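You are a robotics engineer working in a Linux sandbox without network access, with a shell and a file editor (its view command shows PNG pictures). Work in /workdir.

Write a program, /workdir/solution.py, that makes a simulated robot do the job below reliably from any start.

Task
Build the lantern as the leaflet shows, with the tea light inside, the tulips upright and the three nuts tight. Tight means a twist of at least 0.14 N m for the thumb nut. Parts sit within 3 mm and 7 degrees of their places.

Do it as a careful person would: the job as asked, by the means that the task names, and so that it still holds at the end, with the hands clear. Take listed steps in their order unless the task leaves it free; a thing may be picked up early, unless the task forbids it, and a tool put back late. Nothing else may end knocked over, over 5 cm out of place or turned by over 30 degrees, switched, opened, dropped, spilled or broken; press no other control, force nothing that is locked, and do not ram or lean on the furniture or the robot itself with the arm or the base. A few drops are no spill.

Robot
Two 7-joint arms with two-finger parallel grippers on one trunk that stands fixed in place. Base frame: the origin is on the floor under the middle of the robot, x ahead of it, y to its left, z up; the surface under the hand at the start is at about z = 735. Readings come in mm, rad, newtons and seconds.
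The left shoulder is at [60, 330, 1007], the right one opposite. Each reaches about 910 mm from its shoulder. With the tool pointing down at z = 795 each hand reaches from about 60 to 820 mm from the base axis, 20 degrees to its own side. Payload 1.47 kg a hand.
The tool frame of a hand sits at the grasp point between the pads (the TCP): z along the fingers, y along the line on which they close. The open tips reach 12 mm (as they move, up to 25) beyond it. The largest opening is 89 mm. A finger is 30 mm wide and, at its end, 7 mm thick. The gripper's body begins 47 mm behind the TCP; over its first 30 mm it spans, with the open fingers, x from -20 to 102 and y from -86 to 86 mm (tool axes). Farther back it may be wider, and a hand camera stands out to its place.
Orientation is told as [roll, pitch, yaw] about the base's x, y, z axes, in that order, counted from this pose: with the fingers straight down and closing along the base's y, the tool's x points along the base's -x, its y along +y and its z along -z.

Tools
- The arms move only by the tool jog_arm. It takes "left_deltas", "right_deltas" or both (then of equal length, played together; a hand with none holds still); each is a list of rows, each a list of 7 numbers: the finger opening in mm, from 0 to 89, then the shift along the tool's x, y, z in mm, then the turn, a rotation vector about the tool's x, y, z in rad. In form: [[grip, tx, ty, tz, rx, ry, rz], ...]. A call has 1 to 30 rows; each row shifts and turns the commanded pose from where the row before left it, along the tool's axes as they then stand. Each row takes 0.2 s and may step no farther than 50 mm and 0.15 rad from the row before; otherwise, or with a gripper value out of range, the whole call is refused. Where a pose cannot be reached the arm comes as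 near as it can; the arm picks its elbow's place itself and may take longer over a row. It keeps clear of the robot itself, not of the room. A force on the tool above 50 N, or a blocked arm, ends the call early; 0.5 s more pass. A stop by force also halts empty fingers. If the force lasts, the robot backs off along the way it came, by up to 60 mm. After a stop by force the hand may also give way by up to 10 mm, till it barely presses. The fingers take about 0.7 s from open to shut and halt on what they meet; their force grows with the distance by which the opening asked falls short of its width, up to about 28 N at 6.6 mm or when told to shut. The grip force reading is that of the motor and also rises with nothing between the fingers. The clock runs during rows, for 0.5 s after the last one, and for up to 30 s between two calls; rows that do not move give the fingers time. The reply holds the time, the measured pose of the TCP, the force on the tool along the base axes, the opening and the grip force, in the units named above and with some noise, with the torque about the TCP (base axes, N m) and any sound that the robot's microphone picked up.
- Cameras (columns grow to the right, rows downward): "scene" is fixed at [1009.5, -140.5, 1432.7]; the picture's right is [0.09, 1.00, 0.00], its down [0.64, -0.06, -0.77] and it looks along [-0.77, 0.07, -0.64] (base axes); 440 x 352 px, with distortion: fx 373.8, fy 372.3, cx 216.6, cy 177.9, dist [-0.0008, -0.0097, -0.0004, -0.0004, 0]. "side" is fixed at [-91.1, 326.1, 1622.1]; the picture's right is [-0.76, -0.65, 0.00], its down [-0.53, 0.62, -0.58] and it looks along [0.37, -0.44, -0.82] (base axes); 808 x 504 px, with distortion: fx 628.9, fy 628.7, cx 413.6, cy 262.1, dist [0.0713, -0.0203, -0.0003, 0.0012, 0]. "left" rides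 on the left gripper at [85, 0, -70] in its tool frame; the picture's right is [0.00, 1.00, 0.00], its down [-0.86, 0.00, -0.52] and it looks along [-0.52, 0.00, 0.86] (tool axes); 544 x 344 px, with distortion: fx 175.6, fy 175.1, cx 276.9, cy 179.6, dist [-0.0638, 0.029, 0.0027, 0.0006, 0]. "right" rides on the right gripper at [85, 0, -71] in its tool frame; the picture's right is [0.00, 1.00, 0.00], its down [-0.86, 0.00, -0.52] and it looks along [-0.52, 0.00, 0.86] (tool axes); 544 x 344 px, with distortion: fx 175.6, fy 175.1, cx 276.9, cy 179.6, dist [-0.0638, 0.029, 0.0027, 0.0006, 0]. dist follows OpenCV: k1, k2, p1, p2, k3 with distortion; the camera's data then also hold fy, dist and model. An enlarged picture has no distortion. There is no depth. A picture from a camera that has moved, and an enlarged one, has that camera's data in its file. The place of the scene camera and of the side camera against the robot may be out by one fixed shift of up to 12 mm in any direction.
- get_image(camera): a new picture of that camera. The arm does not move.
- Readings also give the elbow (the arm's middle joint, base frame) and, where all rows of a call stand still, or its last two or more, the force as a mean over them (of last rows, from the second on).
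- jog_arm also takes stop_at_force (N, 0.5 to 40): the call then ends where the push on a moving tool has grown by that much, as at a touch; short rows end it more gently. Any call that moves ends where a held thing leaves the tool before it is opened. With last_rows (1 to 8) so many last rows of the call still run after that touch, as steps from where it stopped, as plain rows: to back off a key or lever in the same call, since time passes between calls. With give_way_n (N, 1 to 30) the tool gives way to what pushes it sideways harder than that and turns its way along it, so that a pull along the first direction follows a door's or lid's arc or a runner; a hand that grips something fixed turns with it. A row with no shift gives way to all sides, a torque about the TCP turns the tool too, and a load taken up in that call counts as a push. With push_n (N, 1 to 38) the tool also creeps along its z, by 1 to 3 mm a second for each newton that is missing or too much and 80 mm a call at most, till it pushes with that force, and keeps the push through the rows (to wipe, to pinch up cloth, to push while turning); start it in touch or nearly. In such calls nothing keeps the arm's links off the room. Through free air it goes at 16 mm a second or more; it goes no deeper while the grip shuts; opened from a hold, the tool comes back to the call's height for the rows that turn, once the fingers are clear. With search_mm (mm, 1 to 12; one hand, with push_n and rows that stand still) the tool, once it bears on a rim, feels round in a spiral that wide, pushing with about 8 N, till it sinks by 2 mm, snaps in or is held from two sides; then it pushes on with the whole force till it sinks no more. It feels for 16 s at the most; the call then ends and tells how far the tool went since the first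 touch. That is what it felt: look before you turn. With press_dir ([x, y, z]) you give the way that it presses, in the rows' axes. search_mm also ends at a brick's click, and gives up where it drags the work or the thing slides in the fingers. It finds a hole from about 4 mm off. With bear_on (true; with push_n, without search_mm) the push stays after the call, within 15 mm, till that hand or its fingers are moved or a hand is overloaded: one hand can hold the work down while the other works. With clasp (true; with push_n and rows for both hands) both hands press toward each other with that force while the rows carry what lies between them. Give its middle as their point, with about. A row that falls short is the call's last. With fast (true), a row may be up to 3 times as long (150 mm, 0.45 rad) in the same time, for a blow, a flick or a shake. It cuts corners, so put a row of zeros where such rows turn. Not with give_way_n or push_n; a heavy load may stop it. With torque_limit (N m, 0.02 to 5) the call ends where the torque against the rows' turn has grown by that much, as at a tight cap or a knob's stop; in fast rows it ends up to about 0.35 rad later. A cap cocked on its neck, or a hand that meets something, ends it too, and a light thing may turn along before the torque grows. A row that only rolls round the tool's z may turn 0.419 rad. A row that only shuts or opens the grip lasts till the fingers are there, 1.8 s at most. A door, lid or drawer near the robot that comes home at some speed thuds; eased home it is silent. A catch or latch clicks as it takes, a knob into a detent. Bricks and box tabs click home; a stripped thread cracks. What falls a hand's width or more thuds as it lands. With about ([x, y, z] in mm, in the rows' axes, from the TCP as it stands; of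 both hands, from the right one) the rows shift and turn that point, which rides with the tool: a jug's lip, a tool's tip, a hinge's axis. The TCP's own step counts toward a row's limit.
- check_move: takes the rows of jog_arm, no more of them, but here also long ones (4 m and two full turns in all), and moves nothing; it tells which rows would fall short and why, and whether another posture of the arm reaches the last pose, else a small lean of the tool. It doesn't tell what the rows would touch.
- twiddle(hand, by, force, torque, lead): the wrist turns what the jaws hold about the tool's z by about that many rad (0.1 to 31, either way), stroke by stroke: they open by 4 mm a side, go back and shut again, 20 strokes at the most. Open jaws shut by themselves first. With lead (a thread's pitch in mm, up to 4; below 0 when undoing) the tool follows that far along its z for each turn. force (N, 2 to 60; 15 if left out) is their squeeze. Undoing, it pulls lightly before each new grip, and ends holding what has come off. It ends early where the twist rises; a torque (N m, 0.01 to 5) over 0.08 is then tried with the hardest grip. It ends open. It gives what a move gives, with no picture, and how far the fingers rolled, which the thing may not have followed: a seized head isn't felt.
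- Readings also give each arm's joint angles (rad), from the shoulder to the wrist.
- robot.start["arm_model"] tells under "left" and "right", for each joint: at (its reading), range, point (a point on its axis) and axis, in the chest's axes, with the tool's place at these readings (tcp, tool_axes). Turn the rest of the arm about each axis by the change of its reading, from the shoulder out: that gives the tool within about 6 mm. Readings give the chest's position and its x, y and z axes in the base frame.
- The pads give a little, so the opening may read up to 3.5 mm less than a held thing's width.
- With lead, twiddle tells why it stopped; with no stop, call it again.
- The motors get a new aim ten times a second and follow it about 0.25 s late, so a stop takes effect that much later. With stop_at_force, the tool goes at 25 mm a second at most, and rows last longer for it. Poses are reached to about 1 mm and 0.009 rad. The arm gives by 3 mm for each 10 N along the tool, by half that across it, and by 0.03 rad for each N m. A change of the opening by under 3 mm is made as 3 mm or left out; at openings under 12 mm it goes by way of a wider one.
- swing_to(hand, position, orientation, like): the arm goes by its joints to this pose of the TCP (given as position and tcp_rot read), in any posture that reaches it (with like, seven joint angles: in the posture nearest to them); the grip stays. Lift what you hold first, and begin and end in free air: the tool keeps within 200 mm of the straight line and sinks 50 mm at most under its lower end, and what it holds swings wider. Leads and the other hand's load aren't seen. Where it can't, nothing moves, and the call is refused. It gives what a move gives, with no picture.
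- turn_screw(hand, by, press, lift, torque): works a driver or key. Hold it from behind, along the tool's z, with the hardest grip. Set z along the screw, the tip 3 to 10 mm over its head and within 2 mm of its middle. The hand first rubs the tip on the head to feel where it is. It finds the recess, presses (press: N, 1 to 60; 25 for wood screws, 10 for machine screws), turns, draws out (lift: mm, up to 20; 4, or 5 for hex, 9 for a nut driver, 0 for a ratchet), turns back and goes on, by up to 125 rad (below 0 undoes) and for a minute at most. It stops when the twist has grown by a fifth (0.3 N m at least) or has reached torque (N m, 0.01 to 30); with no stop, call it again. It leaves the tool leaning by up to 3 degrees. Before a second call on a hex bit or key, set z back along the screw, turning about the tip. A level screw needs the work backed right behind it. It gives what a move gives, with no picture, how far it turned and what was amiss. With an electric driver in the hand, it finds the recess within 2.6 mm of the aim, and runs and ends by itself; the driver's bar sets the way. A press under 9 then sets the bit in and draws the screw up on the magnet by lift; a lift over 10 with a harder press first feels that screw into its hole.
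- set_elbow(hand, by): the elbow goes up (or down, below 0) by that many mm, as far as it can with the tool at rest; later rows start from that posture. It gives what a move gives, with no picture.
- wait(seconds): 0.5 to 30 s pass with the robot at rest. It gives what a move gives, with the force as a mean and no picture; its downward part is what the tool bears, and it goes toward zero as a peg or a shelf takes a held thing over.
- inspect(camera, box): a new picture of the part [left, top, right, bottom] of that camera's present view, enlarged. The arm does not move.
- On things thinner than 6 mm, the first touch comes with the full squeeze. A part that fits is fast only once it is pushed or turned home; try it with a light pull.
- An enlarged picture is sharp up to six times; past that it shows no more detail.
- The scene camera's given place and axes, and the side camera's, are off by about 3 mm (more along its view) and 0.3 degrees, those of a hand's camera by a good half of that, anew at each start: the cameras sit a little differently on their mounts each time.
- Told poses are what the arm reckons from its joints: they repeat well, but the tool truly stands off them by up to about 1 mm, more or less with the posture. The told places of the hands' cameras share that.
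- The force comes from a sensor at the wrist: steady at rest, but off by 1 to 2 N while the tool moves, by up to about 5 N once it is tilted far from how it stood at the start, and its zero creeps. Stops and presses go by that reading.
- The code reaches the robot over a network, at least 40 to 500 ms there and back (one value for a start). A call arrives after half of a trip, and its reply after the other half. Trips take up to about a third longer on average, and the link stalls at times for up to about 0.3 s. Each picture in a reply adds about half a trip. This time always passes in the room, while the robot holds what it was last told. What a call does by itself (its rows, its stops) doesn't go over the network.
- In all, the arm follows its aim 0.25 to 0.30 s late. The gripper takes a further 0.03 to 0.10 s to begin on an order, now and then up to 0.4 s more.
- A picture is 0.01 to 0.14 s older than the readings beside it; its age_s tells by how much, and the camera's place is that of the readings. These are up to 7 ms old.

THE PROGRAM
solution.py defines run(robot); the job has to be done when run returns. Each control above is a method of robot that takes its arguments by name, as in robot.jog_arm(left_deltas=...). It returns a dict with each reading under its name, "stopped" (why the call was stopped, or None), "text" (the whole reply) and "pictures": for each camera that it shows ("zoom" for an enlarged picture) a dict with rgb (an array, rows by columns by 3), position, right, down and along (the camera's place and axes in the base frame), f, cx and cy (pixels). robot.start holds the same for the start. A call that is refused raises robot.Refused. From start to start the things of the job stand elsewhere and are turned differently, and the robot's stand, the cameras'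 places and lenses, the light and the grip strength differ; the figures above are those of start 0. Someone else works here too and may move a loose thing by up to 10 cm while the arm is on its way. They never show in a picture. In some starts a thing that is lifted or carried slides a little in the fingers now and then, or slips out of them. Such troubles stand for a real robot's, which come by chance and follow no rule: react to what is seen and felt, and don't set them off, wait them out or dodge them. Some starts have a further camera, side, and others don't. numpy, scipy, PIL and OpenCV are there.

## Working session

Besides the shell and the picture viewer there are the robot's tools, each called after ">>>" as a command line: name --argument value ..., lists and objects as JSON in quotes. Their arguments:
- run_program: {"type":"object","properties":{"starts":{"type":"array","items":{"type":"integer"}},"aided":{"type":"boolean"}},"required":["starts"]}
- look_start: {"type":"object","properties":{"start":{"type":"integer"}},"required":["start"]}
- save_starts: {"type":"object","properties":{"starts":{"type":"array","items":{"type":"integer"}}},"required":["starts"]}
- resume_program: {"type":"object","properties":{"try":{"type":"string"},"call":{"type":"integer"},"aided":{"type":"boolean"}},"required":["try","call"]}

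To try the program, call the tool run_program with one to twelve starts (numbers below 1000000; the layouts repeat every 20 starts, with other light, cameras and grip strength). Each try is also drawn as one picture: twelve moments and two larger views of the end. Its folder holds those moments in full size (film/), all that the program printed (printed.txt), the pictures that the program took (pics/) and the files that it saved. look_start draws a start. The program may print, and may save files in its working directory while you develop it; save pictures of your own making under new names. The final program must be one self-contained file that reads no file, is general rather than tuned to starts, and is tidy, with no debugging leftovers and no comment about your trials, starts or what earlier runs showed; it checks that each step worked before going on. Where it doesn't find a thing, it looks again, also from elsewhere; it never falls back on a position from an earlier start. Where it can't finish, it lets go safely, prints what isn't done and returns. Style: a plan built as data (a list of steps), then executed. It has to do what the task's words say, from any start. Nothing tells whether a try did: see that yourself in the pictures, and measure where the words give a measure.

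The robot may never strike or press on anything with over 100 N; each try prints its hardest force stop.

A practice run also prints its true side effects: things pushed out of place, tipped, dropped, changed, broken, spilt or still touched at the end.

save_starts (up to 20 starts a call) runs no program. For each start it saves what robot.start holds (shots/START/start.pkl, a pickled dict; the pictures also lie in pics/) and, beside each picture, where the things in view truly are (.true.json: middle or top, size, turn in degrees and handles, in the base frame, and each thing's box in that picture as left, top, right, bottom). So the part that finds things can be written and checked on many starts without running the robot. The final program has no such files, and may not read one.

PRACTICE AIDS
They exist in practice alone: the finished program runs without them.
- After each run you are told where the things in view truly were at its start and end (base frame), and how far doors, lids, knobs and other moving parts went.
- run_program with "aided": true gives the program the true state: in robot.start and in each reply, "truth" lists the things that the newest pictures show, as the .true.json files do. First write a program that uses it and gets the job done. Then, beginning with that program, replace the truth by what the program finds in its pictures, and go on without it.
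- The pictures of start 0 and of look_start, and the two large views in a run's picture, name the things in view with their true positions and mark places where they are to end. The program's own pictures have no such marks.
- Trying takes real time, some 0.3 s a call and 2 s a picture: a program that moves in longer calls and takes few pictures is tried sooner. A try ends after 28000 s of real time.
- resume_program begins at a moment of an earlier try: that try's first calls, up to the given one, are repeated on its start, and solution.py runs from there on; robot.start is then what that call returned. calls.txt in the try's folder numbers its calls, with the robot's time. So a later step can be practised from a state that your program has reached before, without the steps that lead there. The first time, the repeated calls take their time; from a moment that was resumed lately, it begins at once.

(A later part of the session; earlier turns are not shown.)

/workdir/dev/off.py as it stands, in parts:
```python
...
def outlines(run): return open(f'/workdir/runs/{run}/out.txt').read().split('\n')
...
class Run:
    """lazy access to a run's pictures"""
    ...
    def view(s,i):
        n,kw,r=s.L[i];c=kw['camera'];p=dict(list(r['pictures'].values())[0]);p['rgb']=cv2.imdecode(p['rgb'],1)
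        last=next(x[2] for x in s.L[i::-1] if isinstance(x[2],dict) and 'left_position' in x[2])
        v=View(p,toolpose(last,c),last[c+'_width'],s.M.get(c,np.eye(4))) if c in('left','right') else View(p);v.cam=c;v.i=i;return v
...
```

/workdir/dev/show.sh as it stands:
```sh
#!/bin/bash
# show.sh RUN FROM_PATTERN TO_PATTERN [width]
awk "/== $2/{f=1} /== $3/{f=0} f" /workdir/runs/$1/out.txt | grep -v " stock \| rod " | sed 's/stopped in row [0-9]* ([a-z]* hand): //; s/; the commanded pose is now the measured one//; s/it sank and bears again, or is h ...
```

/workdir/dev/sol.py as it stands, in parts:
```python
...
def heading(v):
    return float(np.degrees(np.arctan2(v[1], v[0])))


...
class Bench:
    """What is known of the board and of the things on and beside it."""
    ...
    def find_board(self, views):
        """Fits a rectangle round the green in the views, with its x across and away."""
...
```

```bash
cd /workdir && grep -h "TRY\|OVERBOARD\|TOUCH\|REGRIP" runs/023_start45/out.txt | cut -c1-170 | head -70
```

```text
386 TRY 3 0.50 (0 0) [0.0 0.4 85.6] False [0.0 -0.3 75.1] [0.2 0.0 0.4] ([1.1 0.2 -0.6] 0 (841.00 920.00))
390 TRY 3 0.50 (0.70 0) [1.0 -0.3 85.3] False [1.1 -0.2 75.2] [0.2 -0.1 0.0] ([1.2 0.1 -0.5] 0 (841.00 920.00))
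394 TRY 3 0.50 (-0.70 0) [-0.9 0.1 85.3] False [-0.7 -0.0 74.8] [0.3 0.0 0.2] ([0.4 -0.1 -0.9] 0 (840.00 919.00))
398 TRY 3 0.50 (0 1.20) [-0.1 0.8 84.6] True [0.1 0.9 81.3] [0.4 -0.2 -0.3] ([1.2 0.0 -0.4] 0 (847.00 926.00))
402 TRY 3 0.50 (0 -1.20) [0.0 -1.0 86.1] False [0.1 -0.9 75.4] [0.1 -0.1 0.3] ([1.2 -0.2 -0.3] 0 (841.00 920.00))
406 TRY 3 0.50 (1.20 0) [1.1 0.6 85.1] False [0.8 -0.1 74.3] [0.2 0.1 0.0] ([0.9 0.0 -1.4] 0 (840.00 919.00))
410 TRY 3 0.50 (-1.20 0) [-1.4 0.4 84.5] False [-0.6 0.3 73.5] [-0.2 0.6 0.2] ([1.4 0.6 -1.2] 0 (839.00 918.00))
414 TRY 3 0.50 (0 2) [-0.1 2.1 83.9] True [-0.3 1.8 81.3] [0.3 -0.3 0.7] ([0.8 0.1 -0.4] 0 (847.00 926.00))
420 TRY 3 0.50 (0 -2) [-0.5 -2.5 86.0] True [-0.6 -2.6 81.4] [0.2 0.1 1.1] ([0.6 0.2 -0.3] 0 (847.00 926.00))
424 TRY 3 0.50 (1.70 0) [2.2 0.3 85.4] True [1.2 0.1 79.9] [0.1 -1.3 1.2] ([1.3 -0.1 -0.8] 0 (845.00 924.00))
432 TRY 3 0.50 (-1.70 0) [-1.5 -0.7 85.0] True [-1.2 -0.9 80.5] [0.1 0.3 1.0] ([0.6 -0.5 -0.2] 1 (846.00 925.00))
438 TRY 3 0.50 (2.30 0) [2.7 -0.4 85.7] True [2.6 -0.5 81.6] [0.0 0.2 1.2] ([0.7 0.3 -0.1] 0 (847.00 926.00))
446 TRY 3 0.50 (-2.30 0) [-2.8 0.7 86.0] True [-2.8 0.6 81.2] [0.2 -0.1 0.9] ([0.5 0.5 -0.5] 0 (847.00 926.00))
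450 TRY 3 0.50 (3 0) [2.8 0.6 85.7] True [2.8 0.8 81.6] [0.0 0.4 0.9] ([0.8 0.1 -0.1] 0 (847.00 926.00))
500 TRY 3 0.50 (0 0) [0.0 -0.4 85.4] False [0.0 -0.4 75.5] [-0.1 0.2 0.3] ([-0.2 -0.6 -1.1] 0 (841.00 920.00))
504 TRY 3 0.50 (-0.70 0) [-0.9 -0.3 85.6] False [-0.7 -0.1 74.8] [-0.2 -0.2 0.0] ([-0.1 -0.4 -0.8] 0 (840.00 919.00))
508 TRY 3 0.50 (0.70 0) [0.4 0.0 86.0] False [0.3 0.1 74.9] [-0.2 -0.2 -0.1] ([0.1 -1.1 -0.7] 0 (841.00 920.00))
517 TRY 3 0.50 (0 1.20) [0.5 1.8 85.2] True [0.3 1.6 81.4] [0.0 0.2 1.3] ([-0.1 -0.4 -0.2] 0 (847.00 926.00))
521 TRY 3 0.50 (0 -1.20) [-0.0 -0.9 85.6] False [-0.2 -0.7 74.8] [-0.1 0.4 0.3] ([0.2 -0.9 -0.8] 0 (840.00 919.00))
525 TRY 3 0.50 (-1.20 0) [-1.2 0.7 84.9] False [-0.5 0.2 75.0] [0.7 0.0 -0.1] ([0.2 -0.4 -0.6] 0 (841.00 920.00))
529 TRY 3 0.50 (1.20 0) [1.4 0.1 84.7] False [1.3 0.3 75.1] [0.1 -0.2 0.1] ([-0.2 -0.7 -0.5] 0 (840.00 920.00))
533 TRY 3 0.50 (0 2) [0.4 2.1 85.3] True [0.2 2.1 81.3] [-0.4 -0.2 1.3] ([-0.1 -0.6 -0.3] 0 (847.00 926.00))
537 TRY 3 0.50 (0 -2) [0.4 -1.8 85.6] False [0.2 -1.7 75.8] [-0.4 0.8 0.3] ([0.4 -0.2 -0.8] 0 (841.00 920.00))
541 TRY 3 0.50 (-1.70 0) [-1.3 0.5 85.4] True [-0.6 -0.1 76.5] [0.9 0.5 0.2] ([-0.1 -0.4 -1.1] 0 (842.00 921.00))
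549 TRY 3 0.50 (1.70 0) [1.6 -0.2 86.1] False [0.7 -0.5 74.9] [0.0 0.1 0.2] ([-0.1 -1.0 -0.7] 0 (840.00 919.00))
555 TRY 3 0.50 (-2.30 0) [-2.7 -0.4 85.4] True [-2.8 -0.3 81.2] [0.1 0.1 1.0] ([-0.5 -0.5 -0.4] 0 (847.00 926.00))
561 TRY 3 0.50 (2.30 0) [2.3 0.1 85.4] True [1.5 -0.5 79.9] [-0.4 -0.3 0.8] ([0.3 -1.0 -0.7] 0 (845.00 925.00))
567 TRY 3 0.50 (-3 0) [-2.6 0.1 85.7] True [-2.9 -0.1 81.3] [0.2 0.0 0.9] ([0.1 -0.1 -0.3] 0 (847.00 926.00))
614 TRY 3 0.20 (0 0) [-0.3 -0.5 85.6] False [0.0 0.1 75.8] [-0.1 -0.1 0.1] ([0.6 -0.6 -1.8] 0 (842.00 921.00))
619 TRY 3 0.20 (0.70 0) [0.6 -0.0 85.0] False [0.6 0.2 76.0] [0.1 -0.2 -0.2] ([0.3 -0.3 -1.6] 0 (842.00 921.00))
628 TRY 3 0.20 (-0.70 0) [-0.3 0.3 85.0] False [-0.3 0.4 75.5] [0.0 -0.2 0.1] ([0.3 -0.9 -1.1] 0 (842.00 921.00))
637 TRY 3 0.20 (0 1.20) [0.3 1.6 85.4] False [0.7 1.4 75.9] [-0.1 0.3 0.3] ([0.9 -0.6 -1.7] 0 (842.00 921.00))
646 TRY 3 0.20 (0 -1.20) [0.3 -1.4 85.8] True [-0.2 -1.6 80.8] [0.1 0.1 1.4] ([0.8 -0.3 -0.8] 0 (847.00 926.00))
651 TRY 3 0.20 (1.20 0) [1.5 -0.1 85.6] True [0.6 -0.2 79.2] [1.3 -0.6 1.0] ([-0.1 -0.7 -1.4] 0 (845.00 925.00))
660 TRY 3 0.20 (-1.20 0) [-0.8 -0.4 85.5] False [-0.4 0.2 75.1] [-0.1 -0.2 0.1] ([0.1 -0.8 -1.5] 0 (841.00 920.00))
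665 TRY 3 0.20 (0 2) [0.3 1.6 85.8] False [0.3 1.7 75.2] [-0.1 -0.1 0.3] ([0.4 -0.9 -1.4] 0 (841.00 920.00))
670 TRY 3 0.20 (0 -2) [0.2 -2.2 86.0] True [-0.1 -2.3 80.8] [0.0 0.3 1.5] ([0.3 -0.4 -0.8] 0 (847.00 926.00))
675 TRY 3 0.20 (1.70 0) [1.6 0.5 85.4] True [0.7 0.5 78.2] [1.0 -0.7 -0.5] ([0.4 -0.5 -1.4] 0 (844.00 924.00))
682 TRY 3 0.20 (-1.70 0) [-1.9 -0.1 85.4] True [-1.1 -0.1 78.6] [0.1 -0.3 0.3] ([0.8 -0.1 -1.0] 0 (845.00 924.00))
691 TRY 3 0.20 (2.30 0) [2.8 -0.2 85.0] True [2.5 -0.2 80.5] [0.0 0.1 1.5] ([0.2 -1.1 -1.1] 0 (847.00 926.00))
701 TRY 3 0.20 (-2.30 0) [-2.5 -0.6 86.0] True [-3.2 -0.7 80.6] [0.2 -0.1 1.2] ([0.7 -0.5 -1.0] 0 (847.00 926.00))
705 TRY 3 0.20 (3 0) [2.7 -0.1 86.2] True [2.8 -0.0 85.6] [-1.4 1.2 0.7] ([0.8 -1.2 -1.0] 0 (851.00 931.00))
752 TRY 3 0.20 (0 0) [-0.3 -0.2 85.8] False [-0.2 0.1 75.3] [0.1 -0.4 0.1] ([0.6 -0.7 -0.5] 0 (841.00 920.00))
762 TRY 3 0.20 (-0.70 0) [-1.2 -0.4 85.9] False [-1.0 -0.4 74.9] [0.5 0.3 -0.1] ([-0.2 -0.2 -0.9] 0 (840.00 919.00))
767 TRY 3 0.20 (0.70 0) [0.6 0.1 85.3] False [0.6 0.1 75.1] [-0.2 -0.1 -0.1] ([-0.0 -0.3 -0.7] 0 (841.00 920.00))
771 TRY 3 0.20 (0 1.20) [0.2 1.9 86.1] True [0.0 1.8 81.5] [0.3 -0.2 1.1] ([-0.4 -0.2 -1.3] 1 (847.00 926.00))
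776 TRY 3 0.20 (0 -1.20) [0.3 -1.5 85.3] False [0.0 -1.1 75.7] [0.5 0.2 -0.1] ([0.4 -0.9 -1.1] 0 (841.00 920.00))
781 TRY 3 0.20 (-1.20 0) [-1.5 -0.7 85.3] False [-1.1 -0.2 75.9] [0.0 -0.1 0.3] ([-0.3 -0.4 -0.9] 0 (841.00 920.00))
786 TRY 3 0.20 (1.20 0) [1.1 -0.0 84.6] False [0.8 -0.2 75.1] [-0.4 0.0 -0.2] ([-0.9 -0.3 -0.7] 0 (841.00 920.00))
795 TRY 3 0.20 (0 2) [1.1 2.1 85.3] True [1.0 2.2 81.7] [0.2 0.0 1.4] ([0.1 0.0 -1.1] 0 (847.00 926.00))
801 TRY 3 0.20 (0 -2) [-0.6 -2.4 85.4] True [-0.2 -2.5 81.4] [0.2 -0.1 1.5] ([-0.1 -0.7 -0.4] 0 (847.00 926.00))
805 TRY 3 0.20 (-1.70 0) [-1.9 0.3 85.5] True [-1.7 0.2 81.7] [0.2 0.2 1.0] ([-0.2 -0.1 -0.1] 0 (847.00 926.00))
812 TRY 3 0.20 (1.70 0) [1.0 -0.3 85.2] False [1.0 -0.2 75.9] [-0.2 -0.1 0.4] ([-0.3 -0.5 -0.9] 0 (841.00 920.00))
821 TRY 3 0.20 (-2.30 0) [-3.1 -0.3 85.1] True [-3.3 -0.2 81.3] [0.1 -0.2 1.5] ([-0.1 -0.2 -0.5] 0 (847.00 926.00))
825 TRY 3 0.20 (2.30 0) [2.4 0.4 85.5] True [2.4 0.4 81.4] [0.1 0.0 1.5] ([0.3 0.1 -0.4] 0 (847.00 926.00))
833 TRY 3 0.20 (-3 0) [-3.6 -0.3 85.2] True [-3.0 -0.4 81.3] [0.5 -0.1 1.4] ([0.1 -0.1 -0.5] 0 (847.00 926.00))
879 TRY 6 0.50 (0 0) [-0.1 0.0 85.4] False [0.0 0.0 74.7] [-0.1 -0.1 0.0] ([0.7 0.7 -0.2] 0 (839.00 918.00))
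883 TRY 6 0.50 (0.70 0) [1.0 -0.2 85.0] False [0.7 -0.0 74.3] [0.3 -0.1 0.3] ([0.9 -0.1 0.4] 0 (839.00 918.00))
887 TRY 6 0.50 (-0.70 0) [-0.5 -0.2 84.3] False [-0.4 -0.4 73.9] [0.0 -0.2 0.0] ([1.1 0.6 -0.0] 0 (838.00 917.00))
891 TRY 6 0.50 (0 1.20) [0.4 1.4 84.1] False [0.3 0.7 73.5] [0.2 -0.1 -0.1] ([1.0 -0.0 0.6] 0 (838.00 917.00))
895 TRY 6 0.50 (0 -1.20) [-0.2 -0.9 83.5] False [0.2 -0.9 73.1] [-0.2 -0.3 0.1] ([0.4 0.7 0.2] 0 (838.00 917.00))
899 TRY 6 0.50 (1.20 0) [1.4 0.4 83.0] False [0.9 -0.2 72.8] [0.0 -0.3 -0.1] ([1.1 -0.0 -0.1] 0 (837.00 916.00))
903 TRY 6 0.50 (-1.20 0) [-1.1 -0.2 82.7] False [-0.7 -0.2 72.2] [-0.1 -0.1 -0.3] ([0.9 0.4 0.3] 0 (837.00 916.00))
907 TRY 6 0.50 (0 2) [0.2 2.1 82.2] False [0.1 1.5 71.6] [-0.1 0.3 0.0] ([0.4 0.5 -0.3] 0 (836.00 915.00))
911 TRY 6 0.50 (0 -2) [-0.2 -2.3 85.8] True [-0.7 -2.3 85.8] [-0.2 -0.2 0.0] ([0.7 0.2 3.9] 0 (847.00 926.00))
917 TRY 6 0.50 (1.70 0) [1.7 -0.2 85.7] False [0.7 -0.3 75.6] [1.9 -1.5 0.2] ([0.2 0.3 3.7] 0 (837.00 916.00))
923 TRY 6 0.50 (-1.70 0) [-2.1 -0.3 85.9] True [-2.3 -0.2 85.9] [0.3 0.1 0.6] ([0.7 0.4 4.0] 0 (847.00 926.00))
927 TRY 6 0.50 (2.30 0) [2.5 0.2 85.6] True [2.0 0.3 85.6] [-0.2 0.1 0.1] ([0.4 0.6 3.7] 0 (847.00 926.00))
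935 TRY 6 0.50 (-2.30 0) [-2.8 -0.2 85.6] True [-2.9 -0.1 85.6] [0.3 0.1 -1.8] ([0.9 0.2 3.7] 0 (847.00 926.00))
939 TRY 6 0.50 (3 0) [3.0 -0.1 86.2] True [3.0 -0.2 85.6] [-1.1 1.0 0.6] ([1.0 0.1 3.7] 0 (847.00 926.00))
```

```bash
cd /workdir && ls dev && cat > /tmp/b.py <<'E'
from off import *
import re
for run in sorted(glob.glob('/workdir/runs/02[013]*')):
    run=run.split('/')[-1];R=Run(run)
    L=outlines(run);i=int([l for l in L if ' stock ' in l][0].split()[0])
    j=int([l for l in L if ' calib ' in l][-1].split()[0])
    st=[R.view(k) for k in R.ids if j<k<=i][:5]
    first=[R.view(k) for k in R.ids[2:5]]
    base=[t for t in R.L[0][2]['truth'] if 'base' in t['name']][0]['centre']
    out=[]
    for vs in (st,first,st+first[1:],st+first):
        b=Bench();b.find_board(vs);c=b.board[:2,3]-base[:2]
        out.append(f"{np.r_[c-b.half,c+b.half][[0,2,1,3]].round()-[-195,125,-403,403]} {heading(b.board[:3,0]):.1f}")
    print(run[-7:],*out)
E
timeout 500 dev/py /tmp/b.py
```

```text
build.sh
drift.py
drop.py
ends.py
final.py
firstgo.py
keep
lib0.py
meas.py
mont.py
names.py
nutdata.py
off.py
plan.py
py
rec.py
shifts.py
show.sh
sol.py
stock.py
stops.py
strip.py
sub.py
t1.py
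t2.py
t3.py
t4.py
vis.py
x1.py
zone.pyTraceback (most recent call last):
  File "/tmp/b.py", line 9, in <module>
    base=[t for t in R.L[0][2]['truth'] if 'base' in t['name']][0]['centre']
         ~~~~~~~~~~~~~~~~~~~~~~~~~~~~~~~~~~~~~~~~~~~~~~~~~~~~~~^^^
IndexError: list index out of range
```

```bash
cd /workdir && grep -c "" runs/*/out.txt | head -40; grep -A3 " ease " runs/*/out.txt | grep "ease\|check\|TROUBLE" | cut -c6-150
```

```text
runs/008_start10/out.txt:15
runs/013_start1/out.txt:142
runs/013_start4/out.txt:91
runs/014_start0/out.txt:360
runs/014_start1/out.txt:396
runs/014_start10/out.txt:267
runs/014_start17/out.txt:202
runs/014_start4/out.txt:240
runs/014_start7/out.txt:177
runs/015_start2/out.txt:176
runs/015_start5/out.txt:293
runs/015_start8/out.txt:216
runs/016_start11/out.txt:217
runs/016_start12/out.txt:215
runs/016_start13/out.txt:278
runs/016_start14/out.txt:216
runs/016_start15/out.txt:207
runs/016_start16/out.txt:296
runs/016_start18/out.txt:238
runs/016_start19/out.txt:597
runs/016_start28/out.txt:234
runs/016_start3/out.txt:331
runs/016_start6/out.txt:211
runs/016_start9/out.txt:208
runs/017_start13/out.txt:46
runs/017_start16/out.txt:46
runs/018_start13/out.txt:169
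runs/018_start16/out.txt:121
runs/020_start20/out.txt:294
runs/020_start22/out.txt:312
runs/021_start21/out.txt:306
runs/021_start23/out.txt:305
runs/021_start24/out.txt:305
runs/021_start25/out.txt:285
runs/021_start27/out.txt:298
runs/021_start30/out.txt:435
runs/021_start33/out.txt:280
runs/021_start36/out.txt:356
runs/021_start37/out.txt:311
runs/021_start39/out.txt:307
016_start16/out.txt:764 ease False [-0.1 -0.4 28.9] [0.3 0.8 -0.3]
016_start16/out.txt-777 check yellow panel 0.69 0.61 [0.2 0.1 1.8] [-0.0 0.1 -0.3] (true [-0.5 -1.5 0.9] 0)
020_start22/out.txt:648 ease [-0.4 0.4 -3.5] [-0.1 0.4 -0.5]
020_start22/out.txt-659 check blue panel 0.79 0.71 [-0.3 0.2 -1.0] [-0.0 -0.0 -0.3] (true [-0.7 -0.3 1.9] 0)
021_start30/out.txt:511 ease [1.5 1.2 32.2] [1.1 0.3 0.8]
021_start30/out.txt:522 ease [1.9 1.8 37.6] [2.2 0.8 0.7]
021_start30/out.txt:541 ease [1.3 -0.6 44.4] [1.1 -0.8 0.8]
021_start30/out.txt:555 ease [1.0 0.7 42.0] [1.0 0.2 0.9]
021_start30/out.txt:591 ease [1.4 0.9 42.1] [1.1 0.0 1.8]
021_start30/out.txt-600 TROUBLE it does not go down into its place None <[600.1 -97.9 977.5] yaw30 lean-3/-0>
021_start30/out.txt:707 ease [1.5 0.4 51.1] [0.3 -0.3 1.5]
021_start30/out.txt:716 ease [-0.9 -2.5 2.6] [0.5 -1.6 2.1]
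021_start30/out.txt:725 ease [0.0 2.7 -4.5] [0.4 -0.2 1.1]
021_start30/out.txt-736 check blue panel 0.18 0.10 [-0.7 -0.3 0.6] [0.0 -0.0 1.0] 
021_start30/out.txt:927 ease [-0.0 -1.1 -3.4] [-0.6 0.0 0.4]
021_start30/out.txt-939 check blue panel 0.54 0.44 [-0.4 0.5 4.1] [0.2 0.0 0.9] (true [-0.6 0.2 1.6] 0)
021_start30/out.txt:1290 ease [0.4 -0.0 -0.1] [-0.3 -1.3 0.2]
021_start30/out.txt-1302 check blue panel 0.90 0.82 [-0.7 0.2 1.0] [0.3 -0.1 0.1] (true [-1.8 1.0 1.1] 0)
021_start36/out.txt:770 ease [0.8 0.0 -4.5] [-0.5 1.0 1.2]
021_start36/out.txt-781 check blue panel 0.96 0.88 [0.7 -0.2 1.2] [0.1 -0.1 -0.5] (true [0.2 -0.9 1.8] 0)
```

```bash
cd /workdir && sed -i "s/    base=\[t for.*/    base=np.array(re.findall(r'<\\\\[(.*?)\\\\]',[l for l in L if ' calib ' in l][0])[0].split(),float)/" /tmp/b.py && grep base= /tmp/b.py && timeout 500 dev/py /tmp/b.py
```

```text
    base=np.array(re.findall(r'<\[(.*?)\]',[l for l in L if ' calib ' in l][0])[0].split(),float)
start20 [ -3. -11.   2.  -3.] 0.1 [-1. -1.  1. -5.] -0.0 [-3. -1.  3. -3.] -0.0 [-3. -1.  1. -3.] -0.0
start22 [ -2. -18.   4.  -3.] 0.3 [ 0. -3.  4. -1.] 0.2 [-2. -4.  3. -3.] 0.1 [-2. -3.  3. -1.] 0.2
start21 [  1. -19.   3.  -4.] -0.0 [-2. -2.  2.  0.] -0.1 [ 1. -2.  3. -4.] -0.0 [-2. -2.  2.  0.] -0.1
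start23 [  1. -14.   4.  -4.] 0.1 [ 0.  6.  1. -4.] 0.3 [ 0. -3.  3. -3.] 0.2 [ 0.  6.  1. -3.] 0.3
start24 [  0. -14.   3.  -4.] -0.0 [ 0.  3.  5. -5.] 0.0 [ 0. -3.  3. -5.] 0.0 [ 0.  3.  3. -5.] 0.0
start25 [ -2. -11.   3.  -3.] -0.3 [ 1.  3.  6. -2.] -0.0 [-1. -1.  4. -2.] 0.2 [-1.  2.  3. -1.] -0.1
start27 [ -3. -16.   3.  -3.] 0.3 [0. 7. 5. 5.] 0.0 [-3. -2.  3. -3.] 0.4 [-2.  7.  3.  5.] 0.0
start30 [  0. -11.   3.  -3.] 0.0 [ 1.  2. -4. -2.] 0.0 [ 0. -1.  3. -1.] 0.2 [ 0.  2. -4. -2.] 0.1
start33 [  0. -20.   3.  -4.] 0.2 [-12.  -1. -11.  -3.] 0.3 [-1. -1.  2. -3.] 0.3 [-12.  -1. -11.  -3.] 0.3
start36 [ 0. -8.  3. -4.] -0.1 [ 0. 11.  0.  6.] -0.0 [ 0. -1.  0. -4.] -0.0 [ 0. 11.  0.  6.] -0.0
start37 [ -1. -17.   2.  -3.] -0.2 [-1. -2.  5. -2.] -0.1 [-1. -3.  2. -3.] -0.1 [-2. -2.  3. -2.] -0.0
start39 [ -1. -12.   3.  -5.] 0.2 [-3.  1.  3. -5.] -0.2 [-1.  1.  3. -5.] 0.1 [-2.  2.  2. -5.] -0.0
start45 [ -1. -10.   3.  -4.] -0.1 [ 1.  2.  0. -5.] 0.0 [-1. -1.  3. -4.] 0.2 [-1.  1.  0. -4.] 0.2
start53 [ -2. -10.   4.  -1.] 0.0 [ 1. 11.  5. -2.] 0.0 [-2. -3.  3. -1.] 0.3 [-2. 11.  4. -1.] 0.0
```

```bash
cd /workdir && dev/show.sh 021_start30 "blue panel 2" "yellow panel 1" 190 | grep -v "last look\|register\| grip " | head -110
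```

```text
478 == blue panel 2 688
484 measure blue panel 0.64 0.77 <[540.7 278.7 746.1] tilt2.1@-7 yaw90.1> moved [0.5 0.8 1.1] (true [-1.7 -0.4 0.5] 2)
494 pick left <[542.7 274.2 825.9] yaw90 lean-15/-0> hold 1 22.00 cost 4.65 to <[594.2 -100.1 875.7] yaw30 lean-15/0>
501 in hand 0.68 [20.6 -0.8 3] [0 15.7 0.1] 1.90 (true [-0 -0.1 0.7] 0)
507 in hand 0.76 [-27.9 0.5 10] [-0.1 -29.2 0.1] 1.90 (true [3.5 3.9 11.9] 16)
511 ease [1.5 1.2 32.2] [1.1 0.3 0.8]
513 in hand 0.66 [-0.2 -0.1 -0.7] [-0 0.3 0.3] 1.90 (true [0.8 1.4 12.5] 13)
516 in hand 0.61 [1.5 0.2 -4.8] [-0.2 0 -0.1] 1.90 (true [1.1 1.3 11.6] 14)
522 ease [1.9 1.8 37.6] [2.2 0.8 0.7]
524 in hand 0.71 [-0.5 -0.4 -2] [0.2 0.1 0.3] 1.90 (true [2.2 1.8 7.1] 13)
527 in hand 0.66 [-0.8 0.5 -4] [-0.4 0 -0.2] 1.90 (true [1.4 2.3 5] 13)
535 in hand 0.73 [1.1 -0.4 2.3] [0 0.1 -0.1] 1.90 (true [1.2 1.2 1.6] 13)
541 ease [1.3 -0.6 44.4] [1.1 -0.8 0.8]
543 in hand 0.65 [-1.6 0 -1.7] [0.3 -0.2 0.1] 1.90 (true [1.2 1.7 4.4] 13)
546 in hand 0.81 [0.2 0.3 0.7] [-0.2 0 -0.1] 1.90 (true [0.3 1 1.9] 14)
555 ease [1 0.7 42] [1 0.2 0.9]
557 in hand 0.65 [1 -0 2.1] [-0 0.3 0.1] 1.90 (true [0.2 0.4 2.7] 13)
560 in hand 0.80 [1.1 -0.2 -4.3] [0.1 0 -0.1] 1.90 (true [0.8 1.7 4.9] 14)
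571 in hand 0.79 [-1.1 -0.4 -1.4] [-0.2 0 0] 1.90 (true [2.3 1.7 0.7] 13)
579 in hand 0.72 [0.9 0.5 -2.7] [0.1 0 -0] 1.90 (true [1.2 1.8 -0.9] 13)
585 in hand 0.69 [0.6 0.2 6.1] [-0 0 -0.1] 1.90 (true [1.8 2.3 -3.1] 13)
591 ease [1.4 0.9 42.1] [1.1 0 1.8]
593 in hand 0.68 [-1 -0.2 -2.1] [0 0.3 0.2] 1.90 (true [2.5 2.4 2.7] 13)
596 in hand 0.79 [-0.9 0 -4] [-0.1 0 -0.1] 1.90 (true [1.1 2.1 0.7] 13)
600 TROUBLE it does not go down into its place None <[600.1 -97.9 977.5] yaw30 lean-3/-0>
605 rest <[542.7 278.4 746] tilt0@-97 yaw90.1> tool <[542.7 283.6 843] yaw91 lean-3/-0> 22.38
618 check blue panel 0.18 0.10 [-0.3 0 0.9] [0.1 -0.3 -0.6] 
630 check blue panel 0.24 0.16 [-0.5 0.4 -1.5] [-0 -0.2 -0.5] 
630 TROUBLE it is not in its place None <[514 -142.7 921.7] yaw240 lean0/0>
634 == blue panel 2 893
662 measure blue panel 0.60 0.76 <[604.2 198.4 745.9] tilt3.2@-4 yaw-90> moved [-0.6 -0.1 -0.3] (true [-1.4 -0.2 0.6] 2)
672 pick left <[607.4 202.5 825.8] yaw90 lean15/-0> hold 1 22.00 cost 5.88 to <[594.1 -100.7 864.5] yaw210 lean15/-0>
679 in hand 0.67 [-23.8 0.4 -14.1] [-0 -23.5 -0.3] 1.90 (true [-0.6 0.4 0.4] 0)
690 in hand 0.73 [-30 -0.4 -13.1] [-0 -29.8 -0] 1.90 (true [9.4 6.1 1.5] 24)
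701 in hand 0.74 [-8.9 0 3.7] [-0 2.6 -0.1] 1.90 (true [10.4 5.7 25.3] 53)
707 ease [1.5 0.4 51.1] [0.3 -0.3 1.5]
709 in hand 0.75 [-4.3 -0.1 32.9] [-0.1 23.7 0.4] 1.90 (true [13.2 7.8 34.8] 51)
712 in hand 0.76 [-19.5 0.2 -0.6] [0 -7.8 -0.1] 1.90 (true [3 1.6 54.8] 51)
716 ease [-0.9 -2.5 2.6] [0.5 -1.6 2.1]
718 in hand 0.75 [-15 0.5 13] [-0.3 0.6 -0.3] 2.50 
721 in hand 0.74 [-5.6 -0.3 10.9] [-0 4.7 0] 1.90 
725 ease [0 2.7 -4.5] [0.4 -0.2 1.1]
727 in hand 0.84 [-4.9 -0.2 -9.6] [-0 -8.4 0.1] 1.90 
736 check blue panel 0.18 0.10 [-0.7 -0.3 0.6] [0 -0 1] 
748 check blue panel 0.21 0.13 [0.3 0.5 -2] [-0 -0.1 -1.1] 
748 TROUBLE it is not in its place None <[514 -141.4 922] yaw240 lean0/0>
752 == blue panel 2 1092
779 measure blue panel 0.63 0.99 <[664.7 -58.6 751.3] tilt91.6@-76 yaw-165.8> moved [5.5 2 -1.3] (true [-1.2 -0.1 3] 92)
779 no move
786 measure blue panel 0.65 0.95 <[537.2 268.7 760.8] tilt89.9@178 yaw88.2> moved [1.3 -1.5 12.7] (true [-0.7 0.1 1.1] 90)
789 pick left <[490.3 270.2 779.2] yaw178 lean-0/-0> hold 5 71.00 cost 3.04 to <[421.6 -3.7 769.3] yaw210 lean-0/0>
798 rest <[462.3 19.8 751] tilt90@-150 yaw120> tool <[421.8 -4.4 770.2] yaw210 lean0/0> 0.30
808 measure blue panel 0.67 0.99 <[664.6 -58.4 751] tilt91.1@-76 yaw-165.9> moved [-0.1 0.1 0] (true [-1.1 -0.2 3] 92)
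808 no move
814 measure blue panel 0.64 0.92 <[463.7 19.7 745.6] tilt89.8@-150 yaw119.8> moved [1.3 0.1 -3] (true [-1.4 -0.1 -0] 90)
823 pick right <[399.4 -17.1 771.2] yaw210 lean60/-0> hold 2 71.00 cost 11.94 to <[586 -78.4 887.3] yaw300 lean-30/0>
827 floor <[399.7 -17.1 768.8] yaw210 lean60/0> [-0.6 0.4 0.8]
833 REFUSED swing_to it found no way there; nothing moved
834 REFUSED swing_to it found no way there; nothing moved
834 TROUBLE the arm cannot swing there (it found no way there; nothing moved) None <[399.8 -17 928] yaw210 lean60/-0>
839 rest <[463.7 19.7 748] tilt90@-150 yaw119.8> tool <[399.4 -16.8 771.1] yaw210 lean60/-0> -0.03
852 check blue panel 0.20 0.12 [-0.7 -0.3 -0.5] [0 -0.1 -0.5] 
864 check blue panel 0.28 0.20 [-1.1 -0.2 -1.4] [-0.4 0.6 -0.4] 
864 TROUBLE it is not in its place None <[514.4 -143.1 922] yaw240 lean0/-0>
868 == blue panel 2 1294
895 measure blue panel 0.66 1.00 <[664.8 -58.7 752.3] tilt92.5@-76 yaw-165.7> moved [-0.6 0 -3.4] (true [-1.3 -0 3] 92)
895 no move
901 measure blue panel 0.56 0.94 <[462.2 19.4 747.9] tilt90.9@-150 yaw-60.1> moved [-0.2 0 -1] (true [-0.9 0.3 -0] 90)
909 pick left <[409.2 -11 773.9] yaw30 lean-30/0> hold 2 71.00 cost 13.37 to <[584.7 -75.7 874.1] yaw120 lean60/-0>
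913 floor <[409.1 -11.2 770.9] yaw30 lean-30/-0> [-1.1 -0.1 1.7]
921 in hand 0.88 [-0.9 0.1 1.4] [-0.5 -0.1 -0.6] 50.80 (true [-0.1 0.6 -0.2] 1)
927 ease [-0 -1.1 -3.4] [-0.6 0 0.4]
929 in hand 0.65 [-0.1 -0.2 -0.7] [-0 0 0.1] 50.80 (true [-0.6 1.1 1.9] 0)
939 check blue panel 0.54 0.44 [-0.4 0.5 4.1] [0.2 0 0.9] (true [-0.6 0.2 1.6] 0)
939 == blue panel 3 1421
945 measure blue panel 0.63 0.99 <[664.6 -58.3 751.2] tilt91.2@-76 yaw-165.8> moved [-0.1 0.4 0] (true [-1.2 -0.4 3] 92)
945 no move
985 measure blue panel 0.61 1.00 <[665 -58.8 752] tilt92@-76 yaw14.2> moved [1.9 2.1 0.6] (true [-1.5 0.1 3] 92)
985 no move
985 TROUBLE no blue panel is to be seen where the fingers can get at it None <[620.2 -78.4 922.4] yaw150 lean0/-0>
989 == blue panel 3 1555
1016 measure blue panel 0.60 0.99 <[664.8 -58.8 752.2] tilt92.4@-76 yaw-165.7> moved [-1.3 0.2 -0.8] (true [-1.3 0.1 3] 92)
1016 no move
1043 measure blue panel 0.63 0.97 <[664.9 -58.8 750.8] tilt91.8@-76 yaw14.1> moved [33 3 -38.1] (true [-1.4 0.2 3] 92)
1049 measure blue panel 0.60 0.99 <[664.6 -58.1 750.8] tilt90.7@-76 yaw14.2> moved [-0.2 0.8 0] (true [-1.2 -0.6 3] 92)
1049 no move
1049 TROUBLE no blue panel is to be seen where the fingers can get at it None <[585.3 -75.5 921.5] yaw210 lean-0/0>
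1053 == blue panel 3 1684
1093 measure blue panel 0.73 1.00 <[664.7 -58.2 751] tilt91.8@-76 yaw-165.8> moved [0.8 -0.8 -38.4] (true [-1.2 -0.5 3] 92)
1099 measure blue panel 0.50 0.98 <[664.9 -58.8 751.9] tilt88.1@-76 yaw-166> moved [0.3 -0.5 5.3] (true [-1.6 0.1 -2.3] 92)
1103 pick right <[666.8 -110.6 783.9] yaw240 lean40/-0> hold 20 0 cost 21.11 to <[636.8 -162.6 783.9] yaw240 lean40/-0>
1105 drag <[667 -110.6 780.1] yaw240 lean40/-0> [0.2 0.3 1.3]
1106 dragged <[638.7 -160.9 777.1] yaw240 lean40/0> [0.7 1.5 5.3]
1116 measure blue panel 0.58 0.95 <[654.2 -96.4 748] tilt89.9@-90 yaw-179.9> moved [9.7 13.1 -5.3] (true [-1.3 -0.1 -0] 90)
1122 measure blue panel 0.57 0.93 <[653.9 -96.4 747] tilt89.5@-90 yaw-179.9> moved [-0.3 0 0] (true [-0.9 -0.1 -0] 90)
1125 pick right <[649.8 -143.1 782.9] yaw240 lean20/-0> hold 20 0 cost 15.27 to <[639.4 -202.2 782.9] yaw240 lean20/-0>
1127 drag <[649.9 -142.5 777] yaw240 lean20/-0> [0.4 0.3 1]
1128 dragged <[641.4 -200.8 777] yaw240 lean20/0> [0.8 1.9 4.6]
1138 measure blue panel 0.58 0.92 <[656.1 -128.6 759.2] tilt97.7@-97 yaw-6.6> moved [8.1 27.5 5.9] (true [-0.6 0.5 -5.9] 90)
1144 measure blue panel 0.55 0.96 <[656.3 -128.7 748.4] tilt91.3@-97 yaw-6.9> moved [-0.1 -0.4 -5.9] (true [-0.5 0.9 -0] 90)
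1147 pick right <[658.5 -168.7 762.5] yaw353 lean-0/0> hold 8 89.00 cost 5.35 to <[444.7 -186 762.5] yaw240 lean0/0>
1150 TROUBLE the fingers met something on their way down the force on the tool changed by as much as was asked; the commanded pose now lies on the row's line, as far along as the tool got <[
1155 == blue panel 3 1926
1183 measure blue panel 0.60 0.97 <[656.3 -128.1 747.4] tilt89.7@-97 yaw-6.9> moved [-0.1 -0.3 -0.3] (true [-0.6 0.3 -0] 90)
1186 pick right <[644.4 -171.4 782.9] yaw210 lean20/0> hold 20 0 cost 11.85 to <[634 -230.5 782.9] yaw210 lean20/0>
1188 drag <[644.7 -171.3 777.3] yaw210 lean20/-0> [0.7 0.4 0.6]
1189 dragged <[636.3 -228.6 777.1] yaw210 lean20/-0> [1 2.1 4.7]
1199 measure blue panel 0.60 0.96 <[663 -167.3 747.6] tilt89.5@-105 yaw165.5> moved [11.9 20.8 0] (true [-1.1 0.5 -0] 90)
1205 measure blue panel 0.57 0.99 <[663 -167.1 747.3] tilt89.4@-104 yaw-14.4> moved [0.1 0.2 0] (true [-1.1 0.4 -0] 90)
1208 pick right <[653.1 -205.4 784.3] yaw270 lean-0/0> hold 20 0 cost 13.46 to <[623.1 -257.4 784.3] yaw270 lean-0/0>
```

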